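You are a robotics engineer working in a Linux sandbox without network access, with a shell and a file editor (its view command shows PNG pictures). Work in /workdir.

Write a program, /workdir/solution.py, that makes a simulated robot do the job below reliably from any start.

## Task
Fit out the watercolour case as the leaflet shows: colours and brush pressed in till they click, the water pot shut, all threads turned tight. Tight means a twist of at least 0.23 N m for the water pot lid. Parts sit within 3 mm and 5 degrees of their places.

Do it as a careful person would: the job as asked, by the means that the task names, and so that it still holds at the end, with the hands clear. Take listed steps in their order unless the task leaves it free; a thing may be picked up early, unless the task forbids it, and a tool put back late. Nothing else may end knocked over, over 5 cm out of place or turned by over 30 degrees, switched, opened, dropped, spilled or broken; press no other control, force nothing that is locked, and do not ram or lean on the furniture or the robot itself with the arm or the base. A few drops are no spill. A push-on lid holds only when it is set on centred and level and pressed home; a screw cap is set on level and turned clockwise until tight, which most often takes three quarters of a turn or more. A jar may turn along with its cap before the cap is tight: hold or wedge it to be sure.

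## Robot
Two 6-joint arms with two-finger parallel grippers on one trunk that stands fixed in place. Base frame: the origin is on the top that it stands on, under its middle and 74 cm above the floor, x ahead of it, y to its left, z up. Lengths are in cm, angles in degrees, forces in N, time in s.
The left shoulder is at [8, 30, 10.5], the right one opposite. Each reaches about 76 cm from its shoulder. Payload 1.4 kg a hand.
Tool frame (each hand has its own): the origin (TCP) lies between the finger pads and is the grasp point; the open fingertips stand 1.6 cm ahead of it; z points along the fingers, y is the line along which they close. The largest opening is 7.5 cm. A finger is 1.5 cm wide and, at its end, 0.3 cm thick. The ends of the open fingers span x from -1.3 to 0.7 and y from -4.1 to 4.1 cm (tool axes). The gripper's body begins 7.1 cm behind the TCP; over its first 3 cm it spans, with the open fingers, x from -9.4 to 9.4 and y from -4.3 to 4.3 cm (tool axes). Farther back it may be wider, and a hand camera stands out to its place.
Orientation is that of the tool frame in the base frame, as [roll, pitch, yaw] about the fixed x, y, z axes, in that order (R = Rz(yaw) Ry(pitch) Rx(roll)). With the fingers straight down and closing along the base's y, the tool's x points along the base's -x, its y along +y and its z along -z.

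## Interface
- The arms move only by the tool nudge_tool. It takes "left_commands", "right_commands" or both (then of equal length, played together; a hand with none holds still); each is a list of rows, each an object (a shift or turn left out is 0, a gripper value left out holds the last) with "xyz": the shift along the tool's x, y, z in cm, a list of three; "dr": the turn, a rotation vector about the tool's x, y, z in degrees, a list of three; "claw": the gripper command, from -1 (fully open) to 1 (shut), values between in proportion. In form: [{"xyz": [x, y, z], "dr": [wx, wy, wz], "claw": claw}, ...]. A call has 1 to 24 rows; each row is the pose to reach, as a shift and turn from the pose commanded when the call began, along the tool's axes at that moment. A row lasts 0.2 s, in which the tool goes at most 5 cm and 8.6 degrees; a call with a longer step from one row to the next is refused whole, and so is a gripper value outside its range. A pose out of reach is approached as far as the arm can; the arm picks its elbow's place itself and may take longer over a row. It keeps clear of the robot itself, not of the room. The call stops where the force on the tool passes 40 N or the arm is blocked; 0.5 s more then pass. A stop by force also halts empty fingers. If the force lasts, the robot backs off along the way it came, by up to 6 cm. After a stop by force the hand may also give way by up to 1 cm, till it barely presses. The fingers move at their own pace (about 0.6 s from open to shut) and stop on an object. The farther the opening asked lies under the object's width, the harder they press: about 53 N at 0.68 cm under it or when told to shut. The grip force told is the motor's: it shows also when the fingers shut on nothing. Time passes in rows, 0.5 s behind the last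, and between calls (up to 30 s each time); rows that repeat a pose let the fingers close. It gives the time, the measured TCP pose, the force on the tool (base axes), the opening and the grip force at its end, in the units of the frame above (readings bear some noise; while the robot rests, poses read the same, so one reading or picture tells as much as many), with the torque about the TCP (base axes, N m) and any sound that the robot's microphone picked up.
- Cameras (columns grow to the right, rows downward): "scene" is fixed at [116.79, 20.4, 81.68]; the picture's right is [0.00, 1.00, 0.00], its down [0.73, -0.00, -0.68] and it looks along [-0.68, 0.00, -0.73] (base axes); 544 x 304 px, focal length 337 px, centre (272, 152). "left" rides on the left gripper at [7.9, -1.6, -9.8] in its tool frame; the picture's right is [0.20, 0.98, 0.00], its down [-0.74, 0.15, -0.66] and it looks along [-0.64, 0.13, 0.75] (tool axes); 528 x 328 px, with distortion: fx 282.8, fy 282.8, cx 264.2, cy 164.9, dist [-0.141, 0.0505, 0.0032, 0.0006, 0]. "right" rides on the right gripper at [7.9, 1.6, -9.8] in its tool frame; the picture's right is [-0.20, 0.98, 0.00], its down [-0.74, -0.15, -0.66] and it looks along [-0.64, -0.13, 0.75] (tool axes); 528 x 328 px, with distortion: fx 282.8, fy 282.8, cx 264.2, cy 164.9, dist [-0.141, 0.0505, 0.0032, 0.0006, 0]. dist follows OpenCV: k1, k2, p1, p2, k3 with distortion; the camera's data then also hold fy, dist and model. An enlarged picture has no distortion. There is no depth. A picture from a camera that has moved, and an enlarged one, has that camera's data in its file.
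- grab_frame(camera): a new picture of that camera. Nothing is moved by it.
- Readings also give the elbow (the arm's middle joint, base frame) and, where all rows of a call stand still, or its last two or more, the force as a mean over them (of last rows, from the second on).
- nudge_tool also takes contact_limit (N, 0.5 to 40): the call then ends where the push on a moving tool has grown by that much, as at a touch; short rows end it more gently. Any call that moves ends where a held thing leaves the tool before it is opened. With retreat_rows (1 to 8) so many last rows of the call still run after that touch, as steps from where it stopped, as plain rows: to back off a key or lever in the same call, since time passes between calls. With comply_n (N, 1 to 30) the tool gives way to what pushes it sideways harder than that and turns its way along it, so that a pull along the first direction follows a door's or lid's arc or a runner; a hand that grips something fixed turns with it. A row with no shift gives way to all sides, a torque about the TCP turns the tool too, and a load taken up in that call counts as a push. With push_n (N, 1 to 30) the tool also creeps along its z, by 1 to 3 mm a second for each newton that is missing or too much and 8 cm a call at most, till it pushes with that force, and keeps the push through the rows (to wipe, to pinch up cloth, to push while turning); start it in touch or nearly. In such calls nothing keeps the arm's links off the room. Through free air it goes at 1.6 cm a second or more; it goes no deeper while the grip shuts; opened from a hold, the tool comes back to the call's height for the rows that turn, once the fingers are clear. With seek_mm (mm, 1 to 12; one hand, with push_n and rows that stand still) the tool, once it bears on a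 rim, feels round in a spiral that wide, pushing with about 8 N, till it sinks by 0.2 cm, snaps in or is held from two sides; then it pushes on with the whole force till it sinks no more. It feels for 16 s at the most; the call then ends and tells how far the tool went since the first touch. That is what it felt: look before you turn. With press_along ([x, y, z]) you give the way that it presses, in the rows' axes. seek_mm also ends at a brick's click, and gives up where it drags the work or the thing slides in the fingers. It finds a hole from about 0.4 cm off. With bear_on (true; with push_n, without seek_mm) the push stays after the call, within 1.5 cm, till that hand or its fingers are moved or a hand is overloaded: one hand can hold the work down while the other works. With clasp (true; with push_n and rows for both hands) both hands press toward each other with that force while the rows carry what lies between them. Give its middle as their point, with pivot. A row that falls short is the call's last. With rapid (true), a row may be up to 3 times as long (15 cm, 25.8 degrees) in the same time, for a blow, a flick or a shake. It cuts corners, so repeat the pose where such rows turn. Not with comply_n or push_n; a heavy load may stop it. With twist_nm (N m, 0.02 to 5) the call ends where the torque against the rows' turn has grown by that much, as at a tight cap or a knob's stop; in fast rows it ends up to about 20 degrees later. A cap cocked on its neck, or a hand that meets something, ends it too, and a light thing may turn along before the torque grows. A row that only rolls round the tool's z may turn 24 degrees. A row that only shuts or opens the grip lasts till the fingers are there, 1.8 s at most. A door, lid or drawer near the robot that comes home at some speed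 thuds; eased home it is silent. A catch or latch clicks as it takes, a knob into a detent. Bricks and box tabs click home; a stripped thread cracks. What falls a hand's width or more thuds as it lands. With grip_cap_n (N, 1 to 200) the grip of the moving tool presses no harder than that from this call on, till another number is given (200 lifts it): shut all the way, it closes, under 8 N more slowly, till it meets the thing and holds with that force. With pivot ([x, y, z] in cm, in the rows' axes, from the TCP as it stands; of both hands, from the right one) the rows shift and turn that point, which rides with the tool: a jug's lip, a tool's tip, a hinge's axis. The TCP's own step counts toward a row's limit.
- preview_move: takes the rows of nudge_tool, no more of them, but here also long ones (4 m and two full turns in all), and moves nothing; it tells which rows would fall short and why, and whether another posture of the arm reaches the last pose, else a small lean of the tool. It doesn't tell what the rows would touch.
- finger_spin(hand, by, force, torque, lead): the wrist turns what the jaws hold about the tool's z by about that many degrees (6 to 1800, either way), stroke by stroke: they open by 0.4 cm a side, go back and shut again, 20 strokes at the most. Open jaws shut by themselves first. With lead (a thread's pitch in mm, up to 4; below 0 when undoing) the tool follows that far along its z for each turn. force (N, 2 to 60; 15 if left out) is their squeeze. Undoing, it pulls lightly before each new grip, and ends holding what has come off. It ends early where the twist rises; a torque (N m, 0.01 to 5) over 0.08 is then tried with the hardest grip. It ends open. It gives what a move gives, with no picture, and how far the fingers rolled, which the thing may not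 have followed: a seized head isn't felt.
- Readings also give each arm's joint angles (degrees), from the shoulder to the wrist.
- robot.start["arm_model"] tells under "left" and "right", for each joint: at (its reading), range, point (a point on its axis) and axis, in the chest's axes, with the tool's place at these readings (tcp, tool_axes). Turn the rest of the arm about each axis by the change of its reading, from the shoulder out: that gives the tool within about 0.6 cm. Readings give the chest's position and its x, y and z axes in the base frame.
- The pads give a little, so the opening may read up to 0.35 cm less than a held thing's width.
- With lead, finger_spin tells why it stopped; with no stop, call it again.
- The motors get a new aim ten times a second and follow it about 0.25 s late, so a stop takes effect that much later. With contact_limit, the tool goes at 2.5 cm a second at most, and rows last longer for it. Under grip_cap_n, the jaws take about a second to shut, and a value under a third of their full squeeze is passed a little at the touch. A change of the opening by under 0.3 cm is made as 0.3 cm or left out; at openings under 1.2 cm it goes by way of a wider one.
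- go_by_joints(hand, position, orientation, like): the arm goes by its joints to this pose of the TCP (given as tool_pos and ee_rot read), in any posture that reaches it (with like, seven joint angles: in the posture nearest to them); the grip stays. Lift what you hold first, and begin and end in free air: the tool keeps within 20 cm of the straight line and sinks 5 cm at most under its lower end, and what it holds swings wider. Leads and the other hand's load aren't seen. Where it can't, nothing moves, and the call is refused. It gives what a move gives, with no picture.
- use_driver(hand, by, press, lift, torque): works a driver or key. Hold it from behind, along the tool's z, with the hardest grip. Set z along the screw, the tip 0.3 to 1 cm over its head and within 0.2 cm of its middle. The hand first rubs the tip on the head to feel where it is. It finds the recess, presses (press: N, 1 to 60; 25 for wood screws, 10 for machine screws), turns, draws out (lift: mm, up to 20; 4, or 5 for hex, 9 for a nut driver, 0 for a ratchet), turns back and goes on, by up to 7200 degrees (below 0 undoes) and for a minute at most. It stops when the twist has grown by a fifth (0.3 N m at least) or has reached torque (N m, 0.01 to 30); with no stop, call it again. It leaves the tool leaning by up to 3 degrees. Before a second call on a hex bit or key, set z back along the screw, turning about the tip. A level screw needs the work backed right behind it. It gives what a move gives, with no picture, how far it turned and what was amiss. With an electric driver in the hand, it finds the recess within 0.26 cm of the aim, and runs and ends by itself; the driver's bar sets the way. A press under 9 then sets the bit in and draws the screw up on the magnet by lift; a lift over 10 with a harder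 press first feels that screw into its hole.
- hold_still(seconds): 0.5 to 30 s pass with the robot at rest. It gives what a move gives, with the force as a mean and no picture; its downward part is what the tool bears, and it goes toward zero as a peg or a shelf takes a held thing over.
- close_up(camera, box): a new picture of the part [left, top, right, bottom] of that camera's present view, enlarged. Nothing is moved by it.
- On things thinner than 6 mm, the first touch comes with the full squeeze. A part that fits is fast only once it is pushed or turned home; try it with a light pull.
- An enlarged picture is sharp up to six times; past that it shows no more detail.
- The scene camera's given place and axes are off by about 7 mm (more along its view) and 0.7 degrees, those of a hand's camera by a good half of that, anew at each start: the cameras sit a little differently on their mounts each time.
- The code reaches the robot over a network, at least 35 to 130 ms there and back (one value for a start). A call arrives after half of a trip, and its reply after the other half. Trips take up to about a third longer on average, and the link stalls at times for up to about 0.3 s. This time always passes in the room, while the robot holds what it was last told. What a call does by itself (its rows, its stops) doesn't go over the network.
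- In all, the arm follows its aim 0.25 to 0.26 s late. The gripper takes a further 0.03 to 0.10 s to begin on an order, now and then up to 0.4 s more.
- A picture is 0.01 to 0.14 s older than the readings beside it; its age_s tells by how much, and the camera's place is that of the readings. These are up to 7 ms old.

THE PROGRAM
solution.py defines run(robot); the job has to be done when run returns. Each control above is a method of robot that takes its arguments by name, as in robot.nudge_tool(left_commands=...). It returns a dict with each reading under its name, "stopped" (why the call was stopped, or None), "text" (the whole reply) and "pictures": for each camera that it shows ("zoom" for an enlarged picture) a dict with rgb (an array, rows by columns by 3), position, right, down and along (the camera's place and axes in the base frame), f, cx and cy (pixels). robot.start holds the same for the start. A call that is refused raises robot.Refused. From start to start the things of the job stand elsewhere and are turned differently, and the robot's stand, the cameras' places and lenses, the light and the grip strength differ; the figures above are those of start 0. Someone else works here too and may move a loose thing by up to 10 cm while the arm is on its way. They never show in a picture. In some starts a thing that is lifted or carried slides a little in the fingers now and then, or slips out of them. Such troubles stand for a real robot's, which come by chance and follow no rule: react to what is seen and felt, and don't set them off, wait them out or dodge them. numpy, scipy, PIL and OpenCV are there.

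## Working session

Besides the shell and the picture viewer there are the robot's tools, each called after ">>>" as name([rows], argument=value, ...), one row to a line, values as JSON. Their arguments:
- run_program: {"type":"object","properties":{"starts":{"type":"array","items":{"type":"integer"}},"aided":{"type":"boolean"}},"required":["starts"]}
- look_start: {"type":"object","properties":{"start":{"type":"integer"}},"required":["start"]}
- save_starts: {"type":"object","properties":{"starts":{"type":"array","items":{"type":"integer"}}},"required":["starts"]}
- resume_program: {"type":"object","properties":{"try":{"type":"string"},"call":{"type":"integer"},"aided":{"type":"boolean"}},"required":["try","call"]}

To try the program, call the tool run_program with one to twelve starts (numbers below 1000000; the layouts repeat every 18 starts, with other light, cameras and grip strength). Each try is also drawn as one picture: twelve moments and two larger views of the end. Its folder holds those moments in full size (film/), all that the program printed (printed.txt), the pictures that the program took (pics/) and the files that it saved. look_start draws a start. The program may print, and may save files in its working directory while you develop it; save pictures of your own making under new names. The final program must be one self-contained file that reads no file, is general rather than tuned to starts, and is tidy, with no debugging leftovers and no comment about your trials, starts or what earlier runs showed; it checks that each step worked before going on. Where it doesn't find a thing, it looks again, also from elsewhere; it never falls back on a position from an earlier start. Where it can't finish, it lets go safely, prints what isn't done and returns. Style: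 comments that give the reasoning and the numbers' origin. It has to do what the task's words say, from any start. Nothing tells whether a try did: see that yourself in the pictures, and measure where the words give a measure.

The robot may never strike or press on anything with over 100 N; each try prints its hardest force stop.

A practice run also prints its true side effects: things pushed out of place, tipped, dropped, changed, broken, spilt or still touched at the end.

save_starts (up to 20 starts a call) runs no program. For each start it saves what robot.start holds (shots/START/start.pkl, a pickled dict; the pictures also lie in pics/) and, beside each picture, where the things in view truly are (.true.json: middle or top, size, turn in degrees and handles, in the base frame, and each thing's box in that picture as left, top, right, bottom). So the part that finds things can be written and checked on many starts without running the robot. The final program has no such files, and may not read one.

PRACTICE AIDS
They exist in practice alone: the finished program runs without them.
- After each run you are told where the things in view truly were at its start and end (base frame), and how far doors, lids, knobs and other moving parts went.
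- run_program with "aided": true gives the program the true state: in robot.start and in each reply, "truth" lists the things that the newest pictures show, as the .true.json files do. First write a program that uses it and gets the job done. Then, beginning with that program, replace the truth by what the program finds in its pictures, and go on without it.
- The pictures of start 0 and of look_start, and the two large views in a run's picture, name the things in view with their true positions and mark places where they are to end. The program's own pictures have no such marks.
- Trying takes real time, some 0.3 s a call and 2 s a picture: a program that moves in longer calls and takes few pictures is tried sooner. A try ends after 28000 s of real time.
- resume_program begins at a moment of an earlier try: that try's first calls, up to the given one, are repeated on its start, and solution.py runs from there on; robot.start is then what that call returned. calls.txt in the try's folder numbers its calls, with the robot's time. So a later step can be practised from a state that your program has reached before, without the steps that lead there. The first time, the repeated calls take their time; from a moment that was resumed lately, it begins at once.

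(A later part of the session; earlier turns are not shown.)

```bash
cd /workdir; sed -n 1,400p solution.py
```

```text
"""Fit out the watercolour case.

The fixed camera gives a rough map. The arm nearer to the case then calibrates itself on the
pattern of the case's wells, and does the job in the leaflet's order: it presses in the colours and
the brush till they click, screws the lid on the pot, tightens it while the other hand holds the
pot, and stands the pot in its ring. Each part is found anew with the hand's camera just before it
is taken, and is looked at in the fingers before it is set down.
"""
import contextlib
import itertools

import cv2
import numpy as np
from scipy.ndimage import gaussian_filter1d, map_coordinates
from scipy.optimize import least_squares
from scipy.spatial.transform import Rotation

# ======================================================================================
# Geometry. Lengths are in cm, angles in degrees; a pose is a 4x4 matrix, and most of the
# helpers also take stacks of them.
# ======================================================================================

inv, norm = np.linalg.inv, np.linalg.norm
UP = np.array([0.0, 0.0, 1.0])


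class Trouble(Exception):
    """A step did not work; the message says which."""


def rot(axis, angle):
    """Rotation about the x, y or z axis (0, 1, 2)."""
    c, s = np.cos(np.radians(angle)), np.sin(np.radians(angle))
    i, j = (axis + 1) % 3, (axis + 2) % 3
    R = np.zeros(np.shape(angle) + (3, 3))
    R[..., axis, axis] = 1
    R[..., i, i], R[..., j, j], R[..., j, i], R[..., i, j] = c, c, s, -s
    return R


def pose(R=np.eye(3), p=(0, 0, 0)):
    T = np.zeros(np.broadcast_shapes(np.shape(R)[:-2], np.shape(p)[:-1]) + (4, 4))
    T[..., :3, :3], T[..., :3, 3], T[..., 3, 3] = R, p, 1
    return T


def level(x, y, z=0.0, yaw=0.0):
    """An upright pose."""
    return pose(rot(2, yaw), np.stack(np.broadcast_arrays(x, y, z), -1))


def twist(x):
    """The pose of a shift x[:3] and a rotation vector x[3:6]."""
    return pose(cv2.Rodrigues(np.radians(np.asarray(x[3:6], float)))[0], x[:3])


def untwist(T):
    return np.concatenate([T[..., :3, 3], Rotation.from_matrix(T[..., :3, :3]).as_rotvec(degrees=True)], -1)


def carry(T, points):
    """Points (n, 3) or one point of the frame T, in the frame that T is given in."""
    points = np.asarray(points, float)
    if points.ndim == 1:
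        return T[..., :3, :3] @ points + T[..., :3, 3]
    return points @ np.swapaxes(T[..., :3, :3], -1, -2) + T[..., None, :3, 3]


def shifted(T, by):
    return pose(T[..., :3, :3], T[..., :3, 3] + by)


def between(A, B, parts):
    """Poses at these parts of the straight way from A to B."""
    turn = Rotation.from_matrix(B[:3, :3] @ A[:3, :3].T).as_rotvec()
    parts = np.asarray(parts, float)[:, None]
    return pose(Rotation.from_rotvec(turn * parts).as_matrix() @ A[:3, :3],
                A[:3, 3] + (B[:3, 3] - A[:3, 3]) * parts)


def bearing(v):
    return np.degrees(np.arctan2(v[..., 1], v[..., 0]))


def yaw_of(T):
    return bearing(T[..., :3, 0])


def upright(T):
    """The pose on the table under T."""
    return level(*T[:2, 3], 0, yaw_of(T))


def lean_of(T):
    return np.degrees(np.arccos(np.clip(T[..., 2, 2], -1, 1)))


def wrap(angle, period=360):
    return (angle + period / 2) % period - period / 2


def heading(angle):
    return rot(2, angle)[..., 0]


def grid(*axes):
    """All combinations of the values, as one flat array for each axis."""
    return [a.ravel() for a in np.meshgrid(*(np.asarray(a, float) for a in axes), indexing="ij")]


# The arm's links and joint ranges, as robot.start["arm_model"] gives them. The six joints are
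# counted so that both arms share one model: waist, shoulder, elbow, wrist pitch, yaw and roll.
MIRROR = {"left": -1, "right": 1}
WAIST = {"left": np.array([6.0, 30.0, 10.5]), "right": np.array([6.0, -30.0, 10.5])}
SHOULDER, UPPER_ARM, FOREARM = np.array([2.0, 0, 0]), 26.4, np.array([24.5, 0, 6.0])
WRIST_LINK, WRIST_TO_TCP = np.array([0, 0, -7.4]), np.array([4.4, 0, 16.625])
LOWEST = np.array([-148, -88, 13.8, -88, -88, -118])  # at 13.8 the elbow is straight
HIGHEST = np.array([148, 118, 175, 88, 88, 118])
FINGERS_DOWN = np.diag([-1.0, 1.0, -1.0])


def tool(point, azimuth, tilt=0.0, roll=0.0):
    """A tool pose: the fingers lean by tilt toward azimuth. At roll 0 they close along a level
    line and the camera rides on the side away from azimuth."""
    return pose(rot(2, azimuth) @ rot(1, -np.asarray(tilt)) @ FINGERS_DOWN @ rot(2, roll), point)


def links(base, q):
    """Shoulder, elbow and wrist points and the tool pose, for an arm with its waist at base."""
    q = np.moveaxis(np.asarray(q, float), -1, 0)
    waist = base[:3, :3] @ rot(2, q[0])
    shoulder = base[:3, 3] + waist @ SHOULDER
    elbow = shoulder + waist @ rot(1, q[1]) @ (UP * UPPER_ARM)
    wrist = elbow + waist @ rot(1, q[1] + q[2] - 90) @ FOREARM
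    pitched = waist @ rot(1, q[1] + q[2] + q[3] - 180)
    R = pitched @ rot(0, -q[4]) @ FINGERS_DOWN @ rot(2, q[5])
    return shoulder, elbow, wrist, pose(R, wrist + pitched @ WRIST_LINK + R @ WRIST_TO_TCP)


def forward(base, q):
    return links(base, q)[3]


def inverse(base, T):
    """The joint angles for a tool pose, elbow up; NaN where the arm is too short."""
    T = inv(base) @ T
    R = T[..., :3, :3]
    w = T[..., :3, 3] - R @ WRIST_TO_TCP
    waist = bearing(w)
    B = rot(2, -waist) @ R @ FINGERS_DOWN
    pitch = np.degrees(np.arctan2(B[..., 0, 2], B[..., 2, 2]))
    yaw = np.degrees(np.arcsin(np.clip(B[..., 1, 2], -1, 1)))
    roll = -np.degrees(np.arctan2(B[..., 1, 0], B[..., 1, 1]))
    w = (rot(2, -waist) @ w[..., None])[..., 0] - SHOULDER - rot(1, pitch) @ WRIST_LINK
    a, b = UPPER_ARM, norm(FOREARM)
    cosine = ((w ** 2).sum(-1) - a * a - b * b) / (2 * a * b)
    bend = np.arccos(np.where(np.abs(cosine) <= 1, cosine, np.nan))
    shoulder = np.degrees(np.arctan2(w[..., 0], w[..., 2])
                          - np.arctan2(b * np.sin(bend), a + b * np.cos(bend)))
    elbow = np.degrees(bend + np.arctan2(FOREARM[2], FOREARM[0]))
    return np.stack([waist, shoulder, elbow, wrap(pitch + 180 - shoulder - elbow), yaw, roll], -1)


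def leeway(q):
    """How far the nearest joint is from the end of its range; negative when out of reach."""
    return np.nan_to_num(np.minimum(q - LOWEST, HIGHEST - q), nan=-99).min(-1)


def jacobian(base, q):
    """The TCP's shift and turn (base axes) for one degree of each joint, a column each."""
    T, moved = forward(base, q), forward(base, q + 0.01 * np.eye(6))
    return untwist(pose(moved[:, :3, :3] @ T[:3, :3].T, moved[:, :3, 3] - T[:3, 3])).T / 0.01


# ======================================================================================
# The things of the job. Sizes are measured in pictures of them. The case's frame lies on the
# table under the middle of its board, with x along its length toward the ring.
# ======================================================================================

COLOURS = ["yellow", "orange", "red", "pink", "purple", "blue", "teal", "green", "brown", "black"]
# The leaflet lists the back row, then the front row, each from the ring's end.
ORDER = COLOURS[4::-1] + COLOURS[:4:-1]
ROUND = ["lid", "pot", "shut pot"]
LOOSE = COLOURS + ["brush"] + ROUND
BOARD = np.array([27.0, 15.0, 1.6])
WELLS = {name: np.array([-10.9 + 3.9 * (i % 5), 4.4 - 5.2 * (i // 5), 1.2])
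         for i, name in enumerate(COLOURS)}
LABEL = np.array([1.73, 2.64])  # the colour on a well's floor
BLOCK = np.array([2.2, 3.2, 1.6])
SNAP = 0.1  # how far a block sinks below the well's floor as it clicks
PAINT = np.array([1.9, 2.9])  # the colour on a block's white top
RING, RING_RADIUS, RING_TOP = np.array([10.1, 2.6, 1.6]), 2.45, 2.7
CLIPS, CLIP_TOP = np.array([[-4.3, -5.6, 0.0], [2.7, -5.6, 0.0]]), 3.0
POT_RADIUS, POT_HEIGHT, NECK_RADIUS, MOUTH_RADIUS = 2.0, 4.4, 1.8, 1.58
LID_RADIUS, LID_HEIGHT = 2.1, 1.4
LID_SET, LID_SHUT = 4.1, 3.65  # the height of its lower rim when set on the pot, and when screwed down
PITCH = 0.32  # how far it sinks in a turn
HEIGHTS = {"lid": LID_HEIGHT, "pot": POT_HEIGHT, "shut pot": LID_SHUT + LID_HEIGHT, "brush": 1.2,
           **dict.fromkeys(COLOURS, BLOCK[2])}
# The brush's frame lies under its axis, halfway between the places that the clips take.
BRUSH_RADIUS, BRUSH_ENDS, HANDLE_END = 0.6, (-8.0, 9.3), 4.5
BRUSH_SEAT, REST_HEIGHT = np.array([-0.8, -5.6, 2.07]), 1.2
LEAFLET, LEAFLET_LEAN, LEAFLET_FOOT = np.array([42.0, 30.0]), 28.0, 19.3
FOOT_PLATE = np.array([7.2, 20.0])  # the dark plate that each arm stands on


def solid(T, centre, half, radius=0.0, margin=0.0):
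    """An obstacle: a box in the frame T whose upright edges are rounded by radius."""
    return inv(T @ pose(p=centre)), np.array(half, float), radius, margin


def solids_of(name, T):
    """The obstacles that stand for a thing at the pose T."""
    if name == "case":
        return [solid(T, UP * BOARD[2] / 2, BOARD / 2),
                solid(T, RING, (0, 0, RING_TOP - RING[2]), RING_RADIUS)] + [
                    solid(T, clip, (0.3, 0.85, CLIP_TOP)) for clip in CLIPS]
    if name == "leaflet":
        # It falls over at a touch and is only seen from afar, hence the margin.
        board = T @ pose(rot(0, -LEAFLET_LEAN))
        return [solid(board, UP * LEAFLET[1] / 2, (LEAFLET[0] / 2, 0.2, LEAFLET[1] / 2), 0, 1.5),
                solid(T, (0, LEAFLET_FOOT / 2, 0), (LEAFLET[0] / 2, LEAFLET_FOOT / 2, 0.4))]
    if name in ROUND:
        return [solid(T, UP * HEIGHTS[name] / 2, UP * HEIGHTS[name] / 2, POT_RADIUS if name == "pot" else LID_RADIUS)]
    if name == "brush":
        a, b = BRUSH_ENDS
        return [solid(T, ((a + b) / 2, 0, BRUSH_RADIUS), ((b - a) / 2, BRUSH_RADIUS, BRUSH_RADIUS))]
    if name == "rest":
        return [solid(T, (0, 0, 0.15), (4.1, 1.2, 0.15))] + [
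            solid(T, (x, 0, 0.85), (0.6, 1.2, 0.85)) for x in (-3.5, 3.5)]
    return [solid(T, UP * BLOCK[2] / 2, BLOCK / 2)]


def balls_of(name):
    """Balls (x, y, z, radius) in a thing's frame that stand for it while it is carried."""
    if name == "brush":
        return np.array([[x, 0, BRUSH_RADIUS, BRUSH_RADIUS] for x in np.linspace(*BRUSH_ENDS, 12)])
    if name in ROUND:
        return np.array([[*(1.5 * heading(a))[:2], 0.6, 0.6] for a in range(0, 360, 45)])
    return np.array([[x, y, 0.6, 0.6] for x in (-0.6, 0.6) for y in (-1.1, 0, 1.1)])


# ======================================================================================
# Seeing
# ======================================================================================

class View:
    """A picture with its camera, whose pose T is in the base frame."""

    def __init__(self, picture):
        self.rgb = np.ascontiguousarray(picture["rgb"], np.float32)
        self.size = np.array(self.rgb.shape[1::-1])
        u, _, v = np.linalg.svd(np.array([picture["right"], picture["down"], picture["along"]]).T)
        self.T = pose(u @ v, picture["position"])
        self.f = np.array([picture["f"], picture.get("fy", picture["f"])])
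        self.centre = np.array([picture["cx"], picture["cy"]]) - 0.5  # pixels count from their middle
        self.dist = np.array(picture.get("dist", [0] * 5), float)
        self.blocked = np.zeros(self.rgb.shape[:2], bool)

    def block(self, centres, radii):
        """Mark the pixels that these balls cover."""
        mask = self.blocked.astype(np.uint8)
        for centre, radius in zip(centres, radii):
            at = np.clip(self.pixels(centre), -9999, 9999).astype(int).tolist()
            cv2.circle(mask, at, int(radius * self.scale(centre)), 1, -1)
        self.blocked = mask > 0

    @property
    def eye(self):
        return self.T[:3, 3]

    def pixels(self, points):
        """Where points of the base frame show; far off the picture if they are out of sight."""
        p = (points - self.eye) @ self.T[:3, :3]
        depth = np.maximum(p[..., 2], 1e-3)
        x, y = p[..., 0] / depth, p[..., 1] / depth
        r = np.minimum(x * x + y * y, 2.5)  # the lens's polynomial holds only in its field
        k1, k2, p1, p2, k3 = self.dist
        g = 1 + r * (k1 + r * (k2 + r * k3))
        return np.stack([x * g + 2 * p1 * x * y + p2 * (r + 2 * x * x),
                         y * g + 2 * p2 * x * y + p1 * (r + 2 * y * y)], -1) * self.f + self.centre

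    def rays(self, pixels):
        K = np.array([[self.f[0], 0, self.centre[0]], [0, self.f[1], self.centre[1]], [0, 0, 1]])
        flat = cv2.undistortPointsIter(np.array(pixels, float).reshape(-1, 1, 2), K, self.dist, None,
                                       None, (cv2.TERM_CRITERIA_COUNT, 12, 0))[:, 0]
        return (np.c_[flat, np.ones(len(flat))] @ self.T[:3, :3].T).reshape(*np.shape(pixels)[:-1], 3)

    def on_plane(self, pixels, height):
        """The points at this height that the pixels show."""
        rays = self.rays(pixels)
        return self.eye + rays * ((height - self.eye[2]) / np.minimum(rays[..., 2:], -1e-3))

    def shows(self, points, border=0):
        at = self.pixels(points)
        return ((at >= border) & (at <= self.size - 1 - border)).all(-1)

    def sample(self, pixels, image=None):
        """The colours (or the values of another image) at these pixels; NaN off the picture."""
        image = self.rgb if image is None else image
        at = pixels.reshape(-1, 2).T[::-1]
        planes = [map_coordinates(plane, at, order=1, cval=np.nan)
                  for plane in np.moveaxis(np.atleast_3d(image), -1, 0)]
        return np.stack(planes, -1).reshape(pixels.shape[:-1] + image.shape[2:])

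    def scale(self, point):
        """Pixels per cm at a point, across the line of sight."""
        return self.f[0] / max((point - self.eye) @ self.T[:3, 2], 1.0)


def around(T, reach, step, turn=0, turn_step=1):
    """Upright poses on a grid round T."""
    span, turns = np.arange(-reach, reach + 1e-6, step), np.arange(-turn, turn + 1e-6, turn_step)
    x, y, yaw = grid(span, span, turns)
    return T @ level(x, y, 0, yaw)


def leaflet_marks():
    """Points of the leaflet's frame, and how blue it is there: white 1, tan 0.55, brown 0.1. It
    carries six pictures and a title; blue tells its white from these and from the table alike."""
    x, z = grid(np.arange(-20, 21, 2), np.arange(-3, 30, 2))
    blue = np.where(z < 0, 0.55, 1.0)
    for across, up, width, height, slant, shade in (
            (-13.6, 19.2, 11, 5.2, -11, 0.1), (0, 18.8, 11, 5.6, -11, 0.55), (13.6, 19.0, 11, 5.2, -11, 0.55),
            (-13.4, 5.2, 11, 5.2, -11, 0.55), (0.1, 6.9, 11, 5.2, -11, 0.1), (13.7, 6.4, 12.6, 7, 0, 0.1),
            (-5.2, 29, 29, 2, 0, 0.65)):
        inside = np.abs(np.c_[x - across, z - up] @ rot(2, slant)[:2, :2]) - [width / 2, height / 2]
        blue += (shade - 1) * np.clip(0.5 - inside.max(1) / 2, 0, 1)
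    return np.where(z[:, None] < 0, np.c_[x, z, 0 * x], np.c_[x, 0 * x, z] @ rot(0, -LEAFLET_LEAN).T), blue


def find_leaflet(views, guesses):
    """The leaflet's best pose near the guesses, and how well it matches (1 at best)."""
    points, blue = leaflet_marks()
    middle = carry(guesses[len(guesses) // 2], UP * 12)

    def plane(view):
        """The view's blue, blurred by 0.7 cm, without the arms and the dark grey fingers and mast."""
        grey = (view.rgb.max(2) < 80) & (np.ptp(view.rgb, axis=2) < 16)
        known = (~grey & ~view.blocked).astype(np.float32)
        total, weight = (cv2.GaussianBlur(a, (0, 0), 0.7 * view.f[0] / norm(middle - view.eye))
                         for a in (view.rgb[..., 2] * known, known))
        return np.where(weight > 0.6, total / np.maximum(weight, 0.6), np.nan)

    def match(poses):
        """The correlation with the marks, weighted by how many of them each view shows."""
        total, counts = 0, 0
        for view, image in zip(views, planes):
            seen = view.sample(view.pixels(carry(poses, points)), image)
            known = ~np.isnan(seen)
            known &= (carry(inv(poses @ pose(rot(0, -LEAFLET_LEAN))), view.eye)[:, 1] < 0)[:, None]
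            count, seen = known.sum(1, keepdims=True), np.nan_to_num(seen) * known
            a = (seen - seen.sum(1, keepdims=True) / np.maximum(count, 1)) * known
            b = (blue - (blue * known).sum(1, keepdims=True) / np.maximum(count, 1)) * known
            total += count[:, 0] * (a * b).sum(1) / np.sqrt(((a * a).sum(1) + 2e4) * ((b * b).sum(1) + 0.5))
            counts += count[:, 0]
        return total / (counts + 40)

    planes = [plane(view) for view in views]
    scores = np.concatenate([match(part) for part in np.array_split(guesses, len(guesses) // 2000 + 1)])
    near = np.concatenate([around(guesses[k], 1.5, 0.5, 6, 2) for k in np.argsort(-scores)[:8]])
    scores = match(near)
    return near[scores.argmax()], scores.max()


# The paints as the cameras show them beside a white of 255.
PAINTS = np.array([[252, 240, 50], [250, 158, 32], [228, 42, 32], [251, 168, 210], [121, 53, 174],
                   [42, 87, 217], [32, 190, 194], [71, 165, 42], [155, 86, 38], [42, 38, 38]], float)


def unlikeness(rgb, white):
    """How far colours are from each of the ten paints; about 1 for a fair match. The hue counts
    most, as the exposure is only known roughly."""
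    a, b = np.nan_to_num(rgb, nan=255.0)[..., None, :] * (255 / white) + 25, PAINTS + 25
    top, paint_top = a.max(-1, keepdims=True), b.max(-1, keepdims=True)
    return ((a / top - b / paint_top) ** 2).sum(-1) / 0.2 ** 2 + (np.log(top / paint_top)[..., 0] / 0.3) ** 2


def well_colours(filled):
    """Where the colour of each well lies in the case's frame, and its size."""
    return (np.array([WELLS[c] + UP * (BLOCK[2] - SNAP) * (c in filled) for c in COLOURS]),
            np.array([PAINT if c in filled else LABEL for c in COLOURS]))


def find_case(view, guess, reach, turn, filled=()):
    """Search round the guess for the pattern of the ten wells' colours on the brown board. Gives
    the best pose and its score, to which each colour that is there adds about 0.7."""
    step, pad = 0.4, 36  # cells of a top view; no part of the board lies over 36 cells from its middle
    cells = int(reach / step)
    span = step * np.arange(-cells - pad, cells + pad + 1)
    x, y = np.meshgrid(span + guess[0, 3], span + guess[1, 3], indexing="ij")
    spots = well_colours(filled)[0]
    white = np.percentile(view.rgb.max(2), 97)
    tops = {z: view.sample(view.pixels(np.stack([x, y, 0 * x + z], -1))).astype(np.float32) for z in set(spots[:, 2])}
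    planes = {z: np.exp(-unlikeness(top, white) / 2).astype(np.float32) for z, top in tops.items()}
    # A colour counts by how much it stands out from its surroundings, so plain wood gives nothing.
    maps = [planes[z][..., k] for k, z in enumerate(spots[:, 2])]
    maps = [np.maximum(cv2.blur(m, (3, 3)) - cv2.blur(m, (11, 11)), 0) ** 0.5 for m in maps]
    # The bare board adds up to 1.5; its green is 0.6 of its red, that of the table 0.8.
    red, green, blue = np.moveaxis(np.nan_to_num(tops[min(tops)]), -1, 0)
```

```bash
cd /workdir; sed -n 400,800p solution.py
```

```text
    red, green, blue = np.moveaxis(np.nan_to_num(tops[min(tops)]), -1, 0)
    bare = [(x, y, 0) for x in (-11, -7, 0, 7, 11) for y in (-6, -4)] + [(x, y, 0) for x in (7, 12) for y in (-1, 6.4)]
    brown = (green < 0.7 * red) & (green > 0.4 * red) & (blue < 0.8 * green) & (red > 50)
    brown = cv2.blur(brown.astype(np.float32), (3, 3))
    spots, maps = np.r_[spots, bare], maps + [brown * 1.5 / len(bare)] * len(bare)
    best, n = (guess, -1), 2 * cells + 1
    for yaw in yaw_of(guess) + np.arange(-turn, turn + 0.1, 2.5):
        offsets = np.round(spots @ rot(2, yaw).T / step).astype(int) + pad
        total = sum(m[i:i + n, j:j + n] for m, (i, j, _) in zip(maps, offsets))
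        i, j = np.unravel_index(total.argmax(), total.shape)
        if total[i, j] > best[1]:
            best = level(x[i + pad, 0], y[0, j + pad], 0, yaw), total[i, j]
    return best


def rectangle(size, counts=(5, 7)):
    """Points on the sides of a level rectangle, clear of its corners, and the sides' normals."""
    points, normals = [], []
    for axis, count in ((1, counts[0]), (0, counts[1])):
        for sign, along in itertools.product((-1, 1), np.linspace(-0.78, 0.78, count)):
            normals.append(np.eye(3)[axis] * sign)
            points.append((normals[-1] + np.eye(3)[1 - axis] * along) * np.r_[size, 0] / 2)
    return np.array(points), np.array(normals)


def across_outline(view, T, points, tangents, inside):
    """The pixels of an outline's points (in the frame T), and its normals in the picture,
    which point away from the points inside."""
    at = view.pixels(carry(T, points))
    along = view.pixels(carry(T, points + 0.01 * tangents)) - at
    across = np.c_[-along[:, 1], along[:, 0]] / (norm(along, axis=1)[:, None] + 1e-9)
    return at, across * np.sign(((at - view.pixels(carry(T, inside))) * across).sum(1))[:, None]


def scan(view, at, across, reach, inner, outer, image=None, least=0.5):
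    """Look across an outline for a step from the colour inner toward the colour outer, by at least
    that part of the way. Gives the pixels found, and which of them can be trusted."""
    steps = np.arange(-np.ceil(reach) - 3, np.ceil(reach) + 3.1, 0.5)
    colours = view.sample(at[:, None] + across[:, None] * steps[:, None], image)
    shape = (len(at), colours.shape[2])
    inner, contrast = np.broadcast_to(inner, shape), np.broadcast_to(np.subtract(outer, inner), shape)
    size = np.maximum(norm(contrast, axis=1), 1)[:, None]
    if image is None:
        # The hand's shade darkens a bright paint by a quarter in places; a line's inner end tells where.
        shade = ((colours[:, :3].mean(1) * inner).sum(1) + 60 ** 2) / ((inner ** 2).sum(1) + 60 ** 2)
        colours /= np.clip(np.nan_to_num(shade, nan=1), 0.75, 1.25)[:, None, None]
    mix = ((colours - inner[:, None]) * contrast[:, None]).sum(2) / size ** 2
    slope = np.nan_to_num(gaussian_filter1d(mix, 1.3, axis=1, order=1))
    # Of several steps the right one has the inner colour just behind it.
    behind = np.nan_to_num(norm(colours - inner[:, None], axis=2) / size, nan=9)
    behind = np.minimum(np.roll(behind, 4, axis=1), np.roll(behind, 6, axis=1))
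    rows, k = np.arange(len(at)), (slope * (behind < 0.33))[:, 6:-6].argmax(1) + 6
    before, peak, after = slope[rows, k - 1], slope[rows, k], slope[rows, k + 1]
    offset = steps[k] + 0.25 * (after - before) / np.maximum(2 * peak - before - after, 1e-6)
    rise = np.max([mix[rows, k + d] for d in (2, 3, 4, 5)], axis=0)
    good = (peak > 0.045) & (peak >= np.maximum(before, after)) & (behind[rows, k] < 0.33) & (rise > least)
    return at + across * np.clip(offset, -reach - 1, reach + 1)[:, None], good


class Fit:
    """A thing's pose T, fitted to the edges of a picture; share is the part of its outline that
    was found where it should be."""

    def __init__(self, view, T, edges, spread, reach, slack=1.0):
        """edges(T, reach) gives outline points in the thing's frame, their normals in the picture
        and what scan found. spread is how far T may be off (shifts and turns in its own frame),
        reach the same in pixels, and slack how many pixels the outline's shape may be off."""
        # A seventh unknown: blur moves an edge toward its dark side, by 0.35 pixels or so.
        spread, x = np.r_[np.maximum(spread, 1e-4), 0.12], np.zeros(7)
        self.T, self.share = T, 0.0
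        for window in np.maximum((reach, reach / 2, 0, 0), slack + np.array([1.5, 1.5, 1.5, 0.5])):
            points, across, found, good = edges(self.T, window)
            self.agree = np.zeros(len(good), bool)
            if good.sum() < 6:
                return

            def misses(x):
                at = view.pixels(carry(T @ twist(x * spread), points[good]))
                return ((at - found[good]) * across[good]).sum(1) - 0.35 + x[6] * spread[6]

            # Gauss-Newton, with less weight on edges that lie far from the outline.
            for _ in range(4):
                r = misses(x)
                J = np.array([misses(x + 0.01 * e) - r for e in np.eye(7)]).T / 0.01
                soft = max(0.3 * slack, 1.5 * np.median(np.abs(r)))
                weight = 1 / (1 + (r / soft) ** 2) / (2 * soft) ** 2
                H = J.T @ (J * weight[:, None])
                x = x - np.linalg.solve(H + np.eye(7), J.T @ (weight * r) + x)
            self.T = T @ twist(x * spread)
        r = np.abs(misses(x))
        self.agree[good] = r < slack
        self.share, self.error, self.strain = self.agree.mean(), np.median(r), norm(x)


def colour_within(view, T, centre, size):
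    x, y = grid(np.linspace(-0.25, 0.25, 3) * size[0], np.linspace(-0.3, 0.3, 5) * size[1])
    colours = view.sample(view.pixels(carry(T, centre + np.c_[x, y, 0 * x])))
    return np.median(np.nan_to_num(colours, nan=128), axis=0)


def white_round(view, T, centre, size):
    """The colour of the white rim, 0.15 cm wide, round a patch of paint."""
    points = np.concatenate([rectangle(size + k)[0] for k in (0.05, 0.15, 0.25)]) + centre
    colours = np.nan_to_num(view.sample(view.pixels(carry(T, points))))
    return np.maximum(colours[np.argsort(-colours.min(1))[2:14]].mean(0), 1)


def fit_patches(view, T, centres, sizes, spread, reach, least=0.5):
    """Fit the outlines of white-rimmed patches of colour that lie level in the frame T."""
    sides = [rectangle(size) for size in sizes]
    points = np.concatenate([p + centre for (p, _), centre in zip(sides, centres)])
    normals, count = np.concatenate([n for _, n in sides]), len(sides[0][0])

    def edges(T, window):
        inner = np.array([colour_within(view, T, c, s) for c, s in zip(centres, sizes)])
        white = np.max([white_round(view, T, c, s) for c, s in zip(centres, sizes)], axis=0)
        at, across = across_outline(view, T, points, np.cross(UP, normals), points - 0.1 * normals)
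        return points, across, *scan(view, at, across, window, np.repeat(inner, count, 0), white, None, least)

    return Fit(view, T, edges, spread, reach)


def fit_block(view, T, spread, reach):
    # The paint hides most of the far rim, so there the step is a small one.
    return fit_patches(view, T, [UP * BLOCK[2]], [PAINT], spread, reach, 0.3)


def paint_of(view, T):
    """How unlike each of the ten paints the top of the block at T is."""
    paint, white = (f(view, T, UP * BLOCK[2], PAINT) for f in (colour_within, white_round))
    # Orange under a sheen is as pale as yellow in the shade, but their hues stay 8 degrees apart or more.
    hue, hues = (bearing(rgb @ heading(np.array([0, 120, 240]))) for rgb in (paint / white, PAINTS))
    off_hue = np.minimum((wrap(hue - hues) / 10) ** 2, 4) * (np.ptp(PAINTS, axis=1) > 50)
    return unlikeness(paint, white) + off_hue + 9 * (white.min() < 70)  # even in the shade its rim is brighter


# What is dark about the lid (all of it) and the pot (its mouth): circles, as (radius, height).
DARK = {"lid": [(LID_RADIUS, 0.0), (LID_RADIUS, LID_HEIGHT)], "pot": [(MOUTH_RADIUS, POT_HEIGHT)],
        "shut pot": [(LID_RADIUS, LID_SHUT), (LID_RADIUS, LID_SHUT + LID_HEIGHT)]}


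def silhouette(view, T, name):
    """The points of the dark circles that lie on their common outline, and the outline's area."""
    spokes = heading(np.arange(0, 360, 10))
    points = np.concatenate([radius * spokes + UP * z for radius, z in DARK[name]])
    at = view.pixels(carry(T, points)).astype(np.float32)
    hull = cv2.convexHull(at, returnPoints=False)[:, 0]
    return points[hull], cv2.contourArea(at[hull])


def fit_round(view, T, name, spread, reach):
    middle = UP * np.mean([z for _, z in DARK[name]])
    # The lid's side mirrors the table. Against the pot it is dark only in blue; but in blue the
    # shade on the table is dark too, so what lies there is found in green.
    image, gain, step = (view.rgb[..., 2:], 1.6, 30) if name == "shut pot" else (view.rgb[..., 1:2], 2, 40)

    def edges(T, window):
        points = silhouette(view, T, name)[0]
        at, across = across_outline(view, T, points, np.cross(UP, points), 0 * points + middle)
        inner = np.median(np.nan_to_num(view.sample(view.pixels(carry(T, (points + middle) / 2)), image)))
        return points, across, *scan(view, at, across, window, [inner], [gain * inner + step], image)

    # The pot's rim, 0.2 cm wide, shines in some places and is dark in others.
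    return Fit(view, T, edges, spread, reach, max(0.13 * view.scale(T[:3, 3]) * (name == "pot"), 1))


def redness(view):
    """Low for the brush's red handle, high for wood, white and dark things."""
    return 255 * (view.rgb[..., 1:2] + 12) / (view.rgb[..., :1] + 12)


def fit_brush(view, T, spread, reach):
    """Fit the red handle: its two long sides, where it is a plain cylinder, and both its ends."""
    image, axis = redness(view), UP * BRUSH_RADIUS
    along = np.outer(np.linspace(BRUSH_ENDS[0] + 2.8, HANDLE_END - 0.4, 16), [1, 0, 0]) + axis

    def edges(T, window):
        eye = carry(inv(T), view.eye)
        side = np.cross([1, 0, 0], eye - axis)
        side /= norm(side)
        front = np.cross(side, [1, 0, 0])
        # At each end the outline follows the rim's near half, or the far half if that end faces the camera.
        rim = [np.cos(a) * front + np.sin(a) * side for a in np.radians([-30, -15, 0, 15, 30])]
        ends = [(x * np.eye(3)[0] + axis + radius * np.array(rim) * far, x * 0.9)
                for x, radius, far in ((BRUSH_ENDS[0], 0.45, -1 if eye[0] < BRUSH_ENDS[0] else 1),
                                       (HANDLE_END, BRUSH_RADIUS, 1))]
        points = np.concatenate([along + BRUSH_RADIUS * side, along - BRUSH_RADIUS * side] + [p for p, _ in ends])
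        tangents = np.r_[np.tile([1, 0, 0], (32, 1)), np.tile(np.cross([1, 0, 0], rim), (2, 1))]
        inside = np.concatenate([along, along] + [p * [0, 1, 1] + [x, 0, 0] for p, x in ends])
        at, across = across_outline(view, T, points, tangents, inside)
        inner = np.percentile(np.nan_to_num(view.sample(view.pixels(carry(T, along)), image), nan=255), 20)
        return points, across, *scan(view, at, across, window, [inner], [inner + 110], image)

    return Fit(view, T, edges, spread, reach)


def spots(view, image, thresholds, height, areas):
    """Spots of an image that lie under a threshold: their outlines in pixels, and on the plane at
    this height, if their area there is in range."""
    for threshold in thresholds:
        mask = (image < threshold).astype(np.uint8)
        contours, nesting = cv2.findContours(mask, cv2.RETR_CCOMP, cv2.CHAIN_APPROX_NONE)
        for contour, nest in zip(contours, nesting[0] if contours else ()):
            contour = contour[:, 0]
            if nest[3] >= 0 or not 14 < len(contour) < 900 or contour.min() == 0 or (contour == view.size - 1).any():
                continue
            out = contour - contour.mean(0)  # a contour runs half a pixel inside the edge
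            contour = (contour + 0.5 * out / np.maximum(norm(out, axis=1), 1)[:, None])[::len(out) // 60 + 1]
            flat = view.on_plane(contour, height)[:, :2].astype(np.float32)
            if areas[0] < cv2.contourArea(flat) < areas[1]:
                yield contour.astype(np.float32), flat


def grounded(view, T, height, ground=0.0):
    """The upright pose on the ground at which a thing's point of that height shows as it does at T."""
    top = view.on_plane(view.pixels(carry(T, UP * height)), ground + height)
    return level(top[0], top[1], ground, yaw_of(T))


def find_blocks(view, hidden, fallen=False):
    """The blocks that stand upright on the table, or those that have fallen onto the case and lie
    higher and perhaps aslant, as (name, pose, misfit). hidden tells for a point whether something
    else is seen there."""
    found, tried = [], []
    ground, spread = (2.0, (1, 1, 1, 15, 15, 15)) if fallen else (0.0, (1, 1, 0.02 * view.eye[2], 1, 1, 15))
    thresholds = (50, 75, 100, 130, 165, 185, 205, 228)  # each paint is darker than its rim in some channel
    for channel in (2, 1, 0):
        for _, flat in spots(view, view.rgb[..., channel], thresholds, ground + BLOCK[2], (3, 8)):
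            centre, sides, angle = cv2.minAreaRect(flat)
            T = level(*centre, ground, angle + 90 * (sides[0] > sides[1]))
            if (np.abs(np.sort(sides) / PAINT - 1).max() > 0.3 or cv2.contourArea(flat) < 0.74 * np.prod(sides)
                    or any(norm(T[:3, 3] - B[:3, 3]) < 1.5 for _, B, _ in found)
                    or sum(norm(T[:3, 3] - p) < 1 for p in tried) > 2 or hidden(carry(T, UP * BLOCK[2]))):
                continue
            tried.append(T[:3, 3])
            fit = fit_block(view, T, spread, 3 + 2 * fallen)
            paint = paint_of(view, fit.T)
            best, second = np.sort(paint)[:2]
            if fit.share >= (0.85 if fallen else 0.7) and best < 5.5:  # three sides make 0.8
                T = fit.T if fallen else grounded(view, fit.T, BLOCK[2])
                found.append((COLOURS[paint.argmin()], T, 0.3 * best + max(2.5 + best - second, 0)))
    return found


def find_round(view, hidden, names, known):
    """Which of these round things stand on the table, as (name, pose, misfit). From straight
    above the lid looks like the pot's mouth; their known poses then tell them apart."""
    def rank(fit):
        name, T, misfit = fit
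        return misfit - 0.5 * (name in known and norm(known[name][:2, 3] - T[:2, 3]) < 1.5)

    found = []
    for contour, _ in spots(view, view.rgb.max(2), (45, 65, 90, 115), 1.0, (5, 45)):
        area, fits = cv2.contourArea(contour), []
        if area < 0.9 * cv2.contourArea(cv2.convexHull(contour)):
            continue
        for name in names:
            height = np.mean([z for _, z in DARK[name]])
            top = view.on_plane(np.array(cv2.minAreaRect(contour)[0]), height)
            T = level(top[0], top[1])
            if abs(np.log(area / silhouette(view, T, name)[1])) < 0.3 and not hidden(top):
                fit = fit_round(view, T, name, (1, 1, 0.025 * view.eye[2], 0, 0, 0), 3)
                if fit.share > 0.75 and fit.strain < 5:
                    fits.append((name, grounded(view, fit.T, height), fit.error + 1 - fit.share + 0.05 * fit.strain))
        found += sorted(fits, key=rank)[:1]
    return found


def shows_hair(view, T):
    """Whether the brush's hair is where this pose puts it: brown, and darker than both its sides."""
    x, y = grid([6.8, 7.2, 7.6], [0, -1.3, 1.3])
    hair, left, right = view.sample(view.pixels(carry(T, np.c_[x, y, 0 * x + BRUSH_RADIUS]))).reshape(3, 3, 3).mean(0)
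    return hair[0] > 1.3 * hair[2] and hair[1] < 0.75 * left[1] and hair[1] < 0.75 * right[1]


def find_brush(view, hidden, height):
    """The brush, if it lies this high, as (name, pose, misfit)."""
    found, length = [], HANDLE_END - BRUSH_ENDS[0]
    for _, flat in spots(view, redness(view)[..., 0], (90, 110, 130), height + BRUSH_RADIUS, (8, 32)):
        centre, sides, angle = cv2.minAreaRect(flat)
        if abs(max(sides) / length - 1) > 0.18 or min(sides) > 2.8 or hidden(np.r_[centre, height + BRUSH_RADIUS]):
            continue
        for turn in (0, 180):
            handle = level(*centre, height, angle + 90 * (sides[0] < sides[1]) + turn)
            fit = fit_brush(view, handle @ level(-(HANDLE_END + BRUSH_ENDS[0]) / 2, 0), (1, 1, 0.5, 0, 0.5, 5), 4)
            if fit.share > 0.6 and shows_hair(view, fit.T):
                found.append(("brush", grounded(view, fit.T, BRUSH_RADIUS, height), 1 - fit.share))
    return found


def find_foot_plates(view):
    """The shift in pixels that lays the outlines of the arms' dark foot plates onto the picture."""
    points, normals = rectangle(FOOT_PLATE, (4, 10))
    middles = [at * [1, 1, 0] + 0.5 * UP for at in WAIST.values()]
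    inner, outer = (view.pixels(np.concatenate([points + k * normals + at for at in middles])) for k in (-0.7, 0.7))
    shifts = np.array(grid(*[np.arange(-16, 16.1, 0.5)] * 2)).T  # three times the camera's 0.7 degrees
    inner, outer = (view.sample(at + shifts[:, None]) for at in (inner, outer))
    wood = np.clip((outer[..., 0] - outer[..., 2]) / 40, 0, 1)
    score = np.nansum(np.clip(outer[..., 0] / (inner[..., 0] + 20) - 1, 0, 1) * wood, axis=1)
    return shifts[(score - (shifts ** 2).sum(1) / 100).argmax()]


def edges_of(name, eye):
    """The edges of a held thing that an eye (in its frame) can see, each as six points."""
    t = np.linspace(-1, 1, 6)[:, None]
    if name in COLOURS:
        # Front is the upright face toward the eye, which stays bright between the fingers. The
        # block's edges are rounded, so its outline lies a little inside its box.
        k = np.abs(eye[:2]).argmax()
        front, side = np.eye(3)[k] * np.sign(eye[k]), np.eye(3)[1 - k]
        depth, width, top = BLOCK[k] / 2, BLOCK[1 - k] / 2, UP * BLOCK[2]
        across, rim = t * side * (width - 0.4), (BLOCK[0] - PAINT[0]) / 2
        return np.array([top + front * (depth - rim) + across, top - front * (depth - 0.05) + across,
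                         front * (depth - 0.05) + 0.05 * UP + across]
                        + [top + s * side * (width - rim) + front * (depth - 0.8 + 0.5 * t) for s in (1, -1)]
                        + [top / 2 * (1 + 0.6 * t) + s * side * (width - 0.02) + front * (depth - 0.02)
                           for s in (1, -1)])

    # Round things: the near half of each lower rim, and the far part of the upper one.
    def arcs(radius, height, angles):
        return [radius * heading(bearing(eye) + angle + 14 * t[:, 0]) + UP * height for angle in angles]

    if name == "pot":  # its mouth looks the same tipped either way, so that must not decide
        return np.array(arcs(MOUTH_RADIUS, POT_HEIGHT, (0, 40, -40, 140, -140, 180))
                        + arcs(POT_RADIUS, 0.1, (0, 25, -25)))
    rims = (arcs(LID_RADIUS, HEIGHTS[name] - LID_HEIGHT, (0, 30, -30, 58, -58))
            + arcs(LID_RADIUS, HEIGHTS[name], (165, -165)))
    return np.array(rims + arcs(POT_RADIUS, 0.1, (0, 30, -30) if name == "shut pot" else ()))


def find_in_hand(view, tool_pose, name, in_hand):
    """Where a thing sits between the fingers, which let it slide and tip only in their own plane,
    and how strong its edges are there (over 0.4 when it is seen)."""
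    # Steps of colour count relative to the brightness around, so that shade doesn't matter.
    light = cv2.GaussianBlur(view.rgb.mean(2), (0, 0), 4)[..., None] + 25
    slopes = np.concatenate(np.gradient(cv2.GaussianBlur(view.rgb, (0, 0), 0.6), axis=(1, 0)), axis=2) / light
    pads = pose(p=(0, 0, 0.95))
    points = carry(inv(pads) @ in_hand, edges_of(name, carry(inv(tool_pose @ in_hand), view.eye)).reshape(-1, 3))
    sight = carry(inv(tool_pose @ pads), view.eye)
    best, sight = np.zeros(4), sight / norm(sight)
    # Ever finer grids of three shifts and the tip, each round the best of the one before.
    for steps, counts in (((0.1, 0.1, 0.1, 6), (10, 1, 8, 4)), ((0.04, 0.04, 0.05, 2), (3, 2, 3, 2)),
                          ((0.02, 0.02, 0.02, 1), (2, 1, 2, 1))):
        slides = best + np.array(grid(*(step * np.arange(-n, n + 1) for step, n in zip(steps, counts)))).T
        moves = pads @ pose(rot(1, slides[:, 3]), slides[:, :3])
        at = view.pixels(carry(tool_pose @ moves, points)).reshape(len(moves), -1, 6, 2)
        along = np.gradient(at, axis=2)
        along /= norm(along, axis=-1, keepdims=True) + 1e-9
        seen = np.nan_to_num(view.sample(at, slopes))
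        across = seen[..., :3] * along[..., 1:] - seen[..., 3:] * along[..., :1]
        strengths = np.sqrt(norm(across.mean(2), axis=-1))
        if name in COLOURS:  # a face that is seen edge on must not claim one step for both its edges
            apart = (at[:, 1:3] - at[:, :1]) * along[:, :1, :, ::-1]
            strengths[:, 1:3] *= np.clip(np.abs((apart[..., 0] - apart[..., 1]).mean(2)) / 3 - 0.5, 0, 1)
        strength = strengths.mean(1)
        # It most likely sits where it was gripped. A slide has to show clearly, most of all one
        # along the line of sight, which changes only its size in the picture, and a tip of the flat lid.
        unlikely = np.minimum(np.abs(slides) / [0.3, 0.2, 0.15, 2], 2) @ [1, 1, 1, 2 if name == "lid" else 1]
        k = (strength - 0.02 * unlikely - 0.12 * np.abs(slides[:, :3] @ sight)).argmax()
        best = slides[k]
    return moves[k] @ inv(pads) @ in_hand, strength[k]


# ======================================================================================
# Keeping clear: the robot keeps its arms off itself, but not off the room.
# ======================================================================================

CAMERA_IN_TOOL = {side: np.array([7.85, 1.6 * sign, -9.75]) for side, sign in MIRROR.items()}
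# Balls (x, thickness, z, radius) along the two edges of a finger, from pictures of the hand: it
# is a flat triangle, straight on the camera's side and spreading to x = -9.4 on the other.
FINGER = np.array([[0.45, 0.15, 1.3, 0.2], [0.45, 0.25, 0.3, 0.3], [0.4, 0.35, -0.8, 0.4],
                   [0.3, 0.55, -2.2, 0.6], [0.0, 0.9, -4.0, 1.0], [-0.3, 1.2, -6.0, 1.3],
                   [-0.3, 0.15, 1.3, 0.2], [-0.9, 0.25, 0.3, 0.3], [-1.5, 0.35, -0.8, 0.4],
                   [-2.4, 0.55, -2.2, 0.6], [-4.2, 0.9, -4.0, 1.0], [-6.0, 1.2, -5.8, 1.3],
                   [-8.2, 1.2, -6.5, 1.3]])
RAIL = np.array([[x, y, -8.5, 1.4] for x in (-7.5, -4, -0.5) for y in (-2.9, 2.9)])
MOTOR = np.array([[-4.4, 0, z, 3.2] for z in (-11, -14, -17, -20)])
# The robot's own fixed parts: the mast between the arms, and each arm's column and foot plate.
MAST = solid(pose(), (0, 0, 10), (0, 0, 10), 5.5)
COLUMNS = {side: [solid(pose(), (*at[:2], 7), (0, 0, 7), 6.0),
                  solid(pose(), (*at[:2], 1), (*FOOT_PLATE / 2, 1))] for side, at in WAIST.items()}


def hand_balls(side, opening):
    """Balls in the tool frame that cover a hand; the twelve at the fingers' ends come first."""
    fingers = np.concatenate([(FINGER + [0, opening / 2, 0, 0]) * [1, s, 1, 1] for s in (1, -1)])
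    fingers = fingers[np.argsort(fingers[:, 2] < -1, kind="stable")]
    camera = CAMERA_IN_TOOL[side]
    stalk = [[*(camera + k * (np.array([-2, 0, -13]) - camera)), r]
             for k, r in ((0, 1.6), (0.35, 1.0), (0.65, 1.0))]
    return np.concatenate([fingers, RAIL, MOTOR, stalk])


def arm_balls(base, q, balls):
    """Centres and radii of the hand's balls, then of nine along the arm, in the base frame."""
    shoulder, elbow, wrist, T = links(base, q)
    along = [elbow + k * (wrist - elbow) for k in (1, 0.8, 0.6, 0.4, 0.2, 0)]
    along += [shoulder + k * (elbow - shoulder) for k in (0.8, 0.6, 0.4)]
    return (np.concatenate([carry(T, balls[:, :3]), np.stack(along, -2)], -2),
            np.r_[balls[:, 3], 4.2, 4, 4, 4.5, 5, 5, 4, 4, 4])
```

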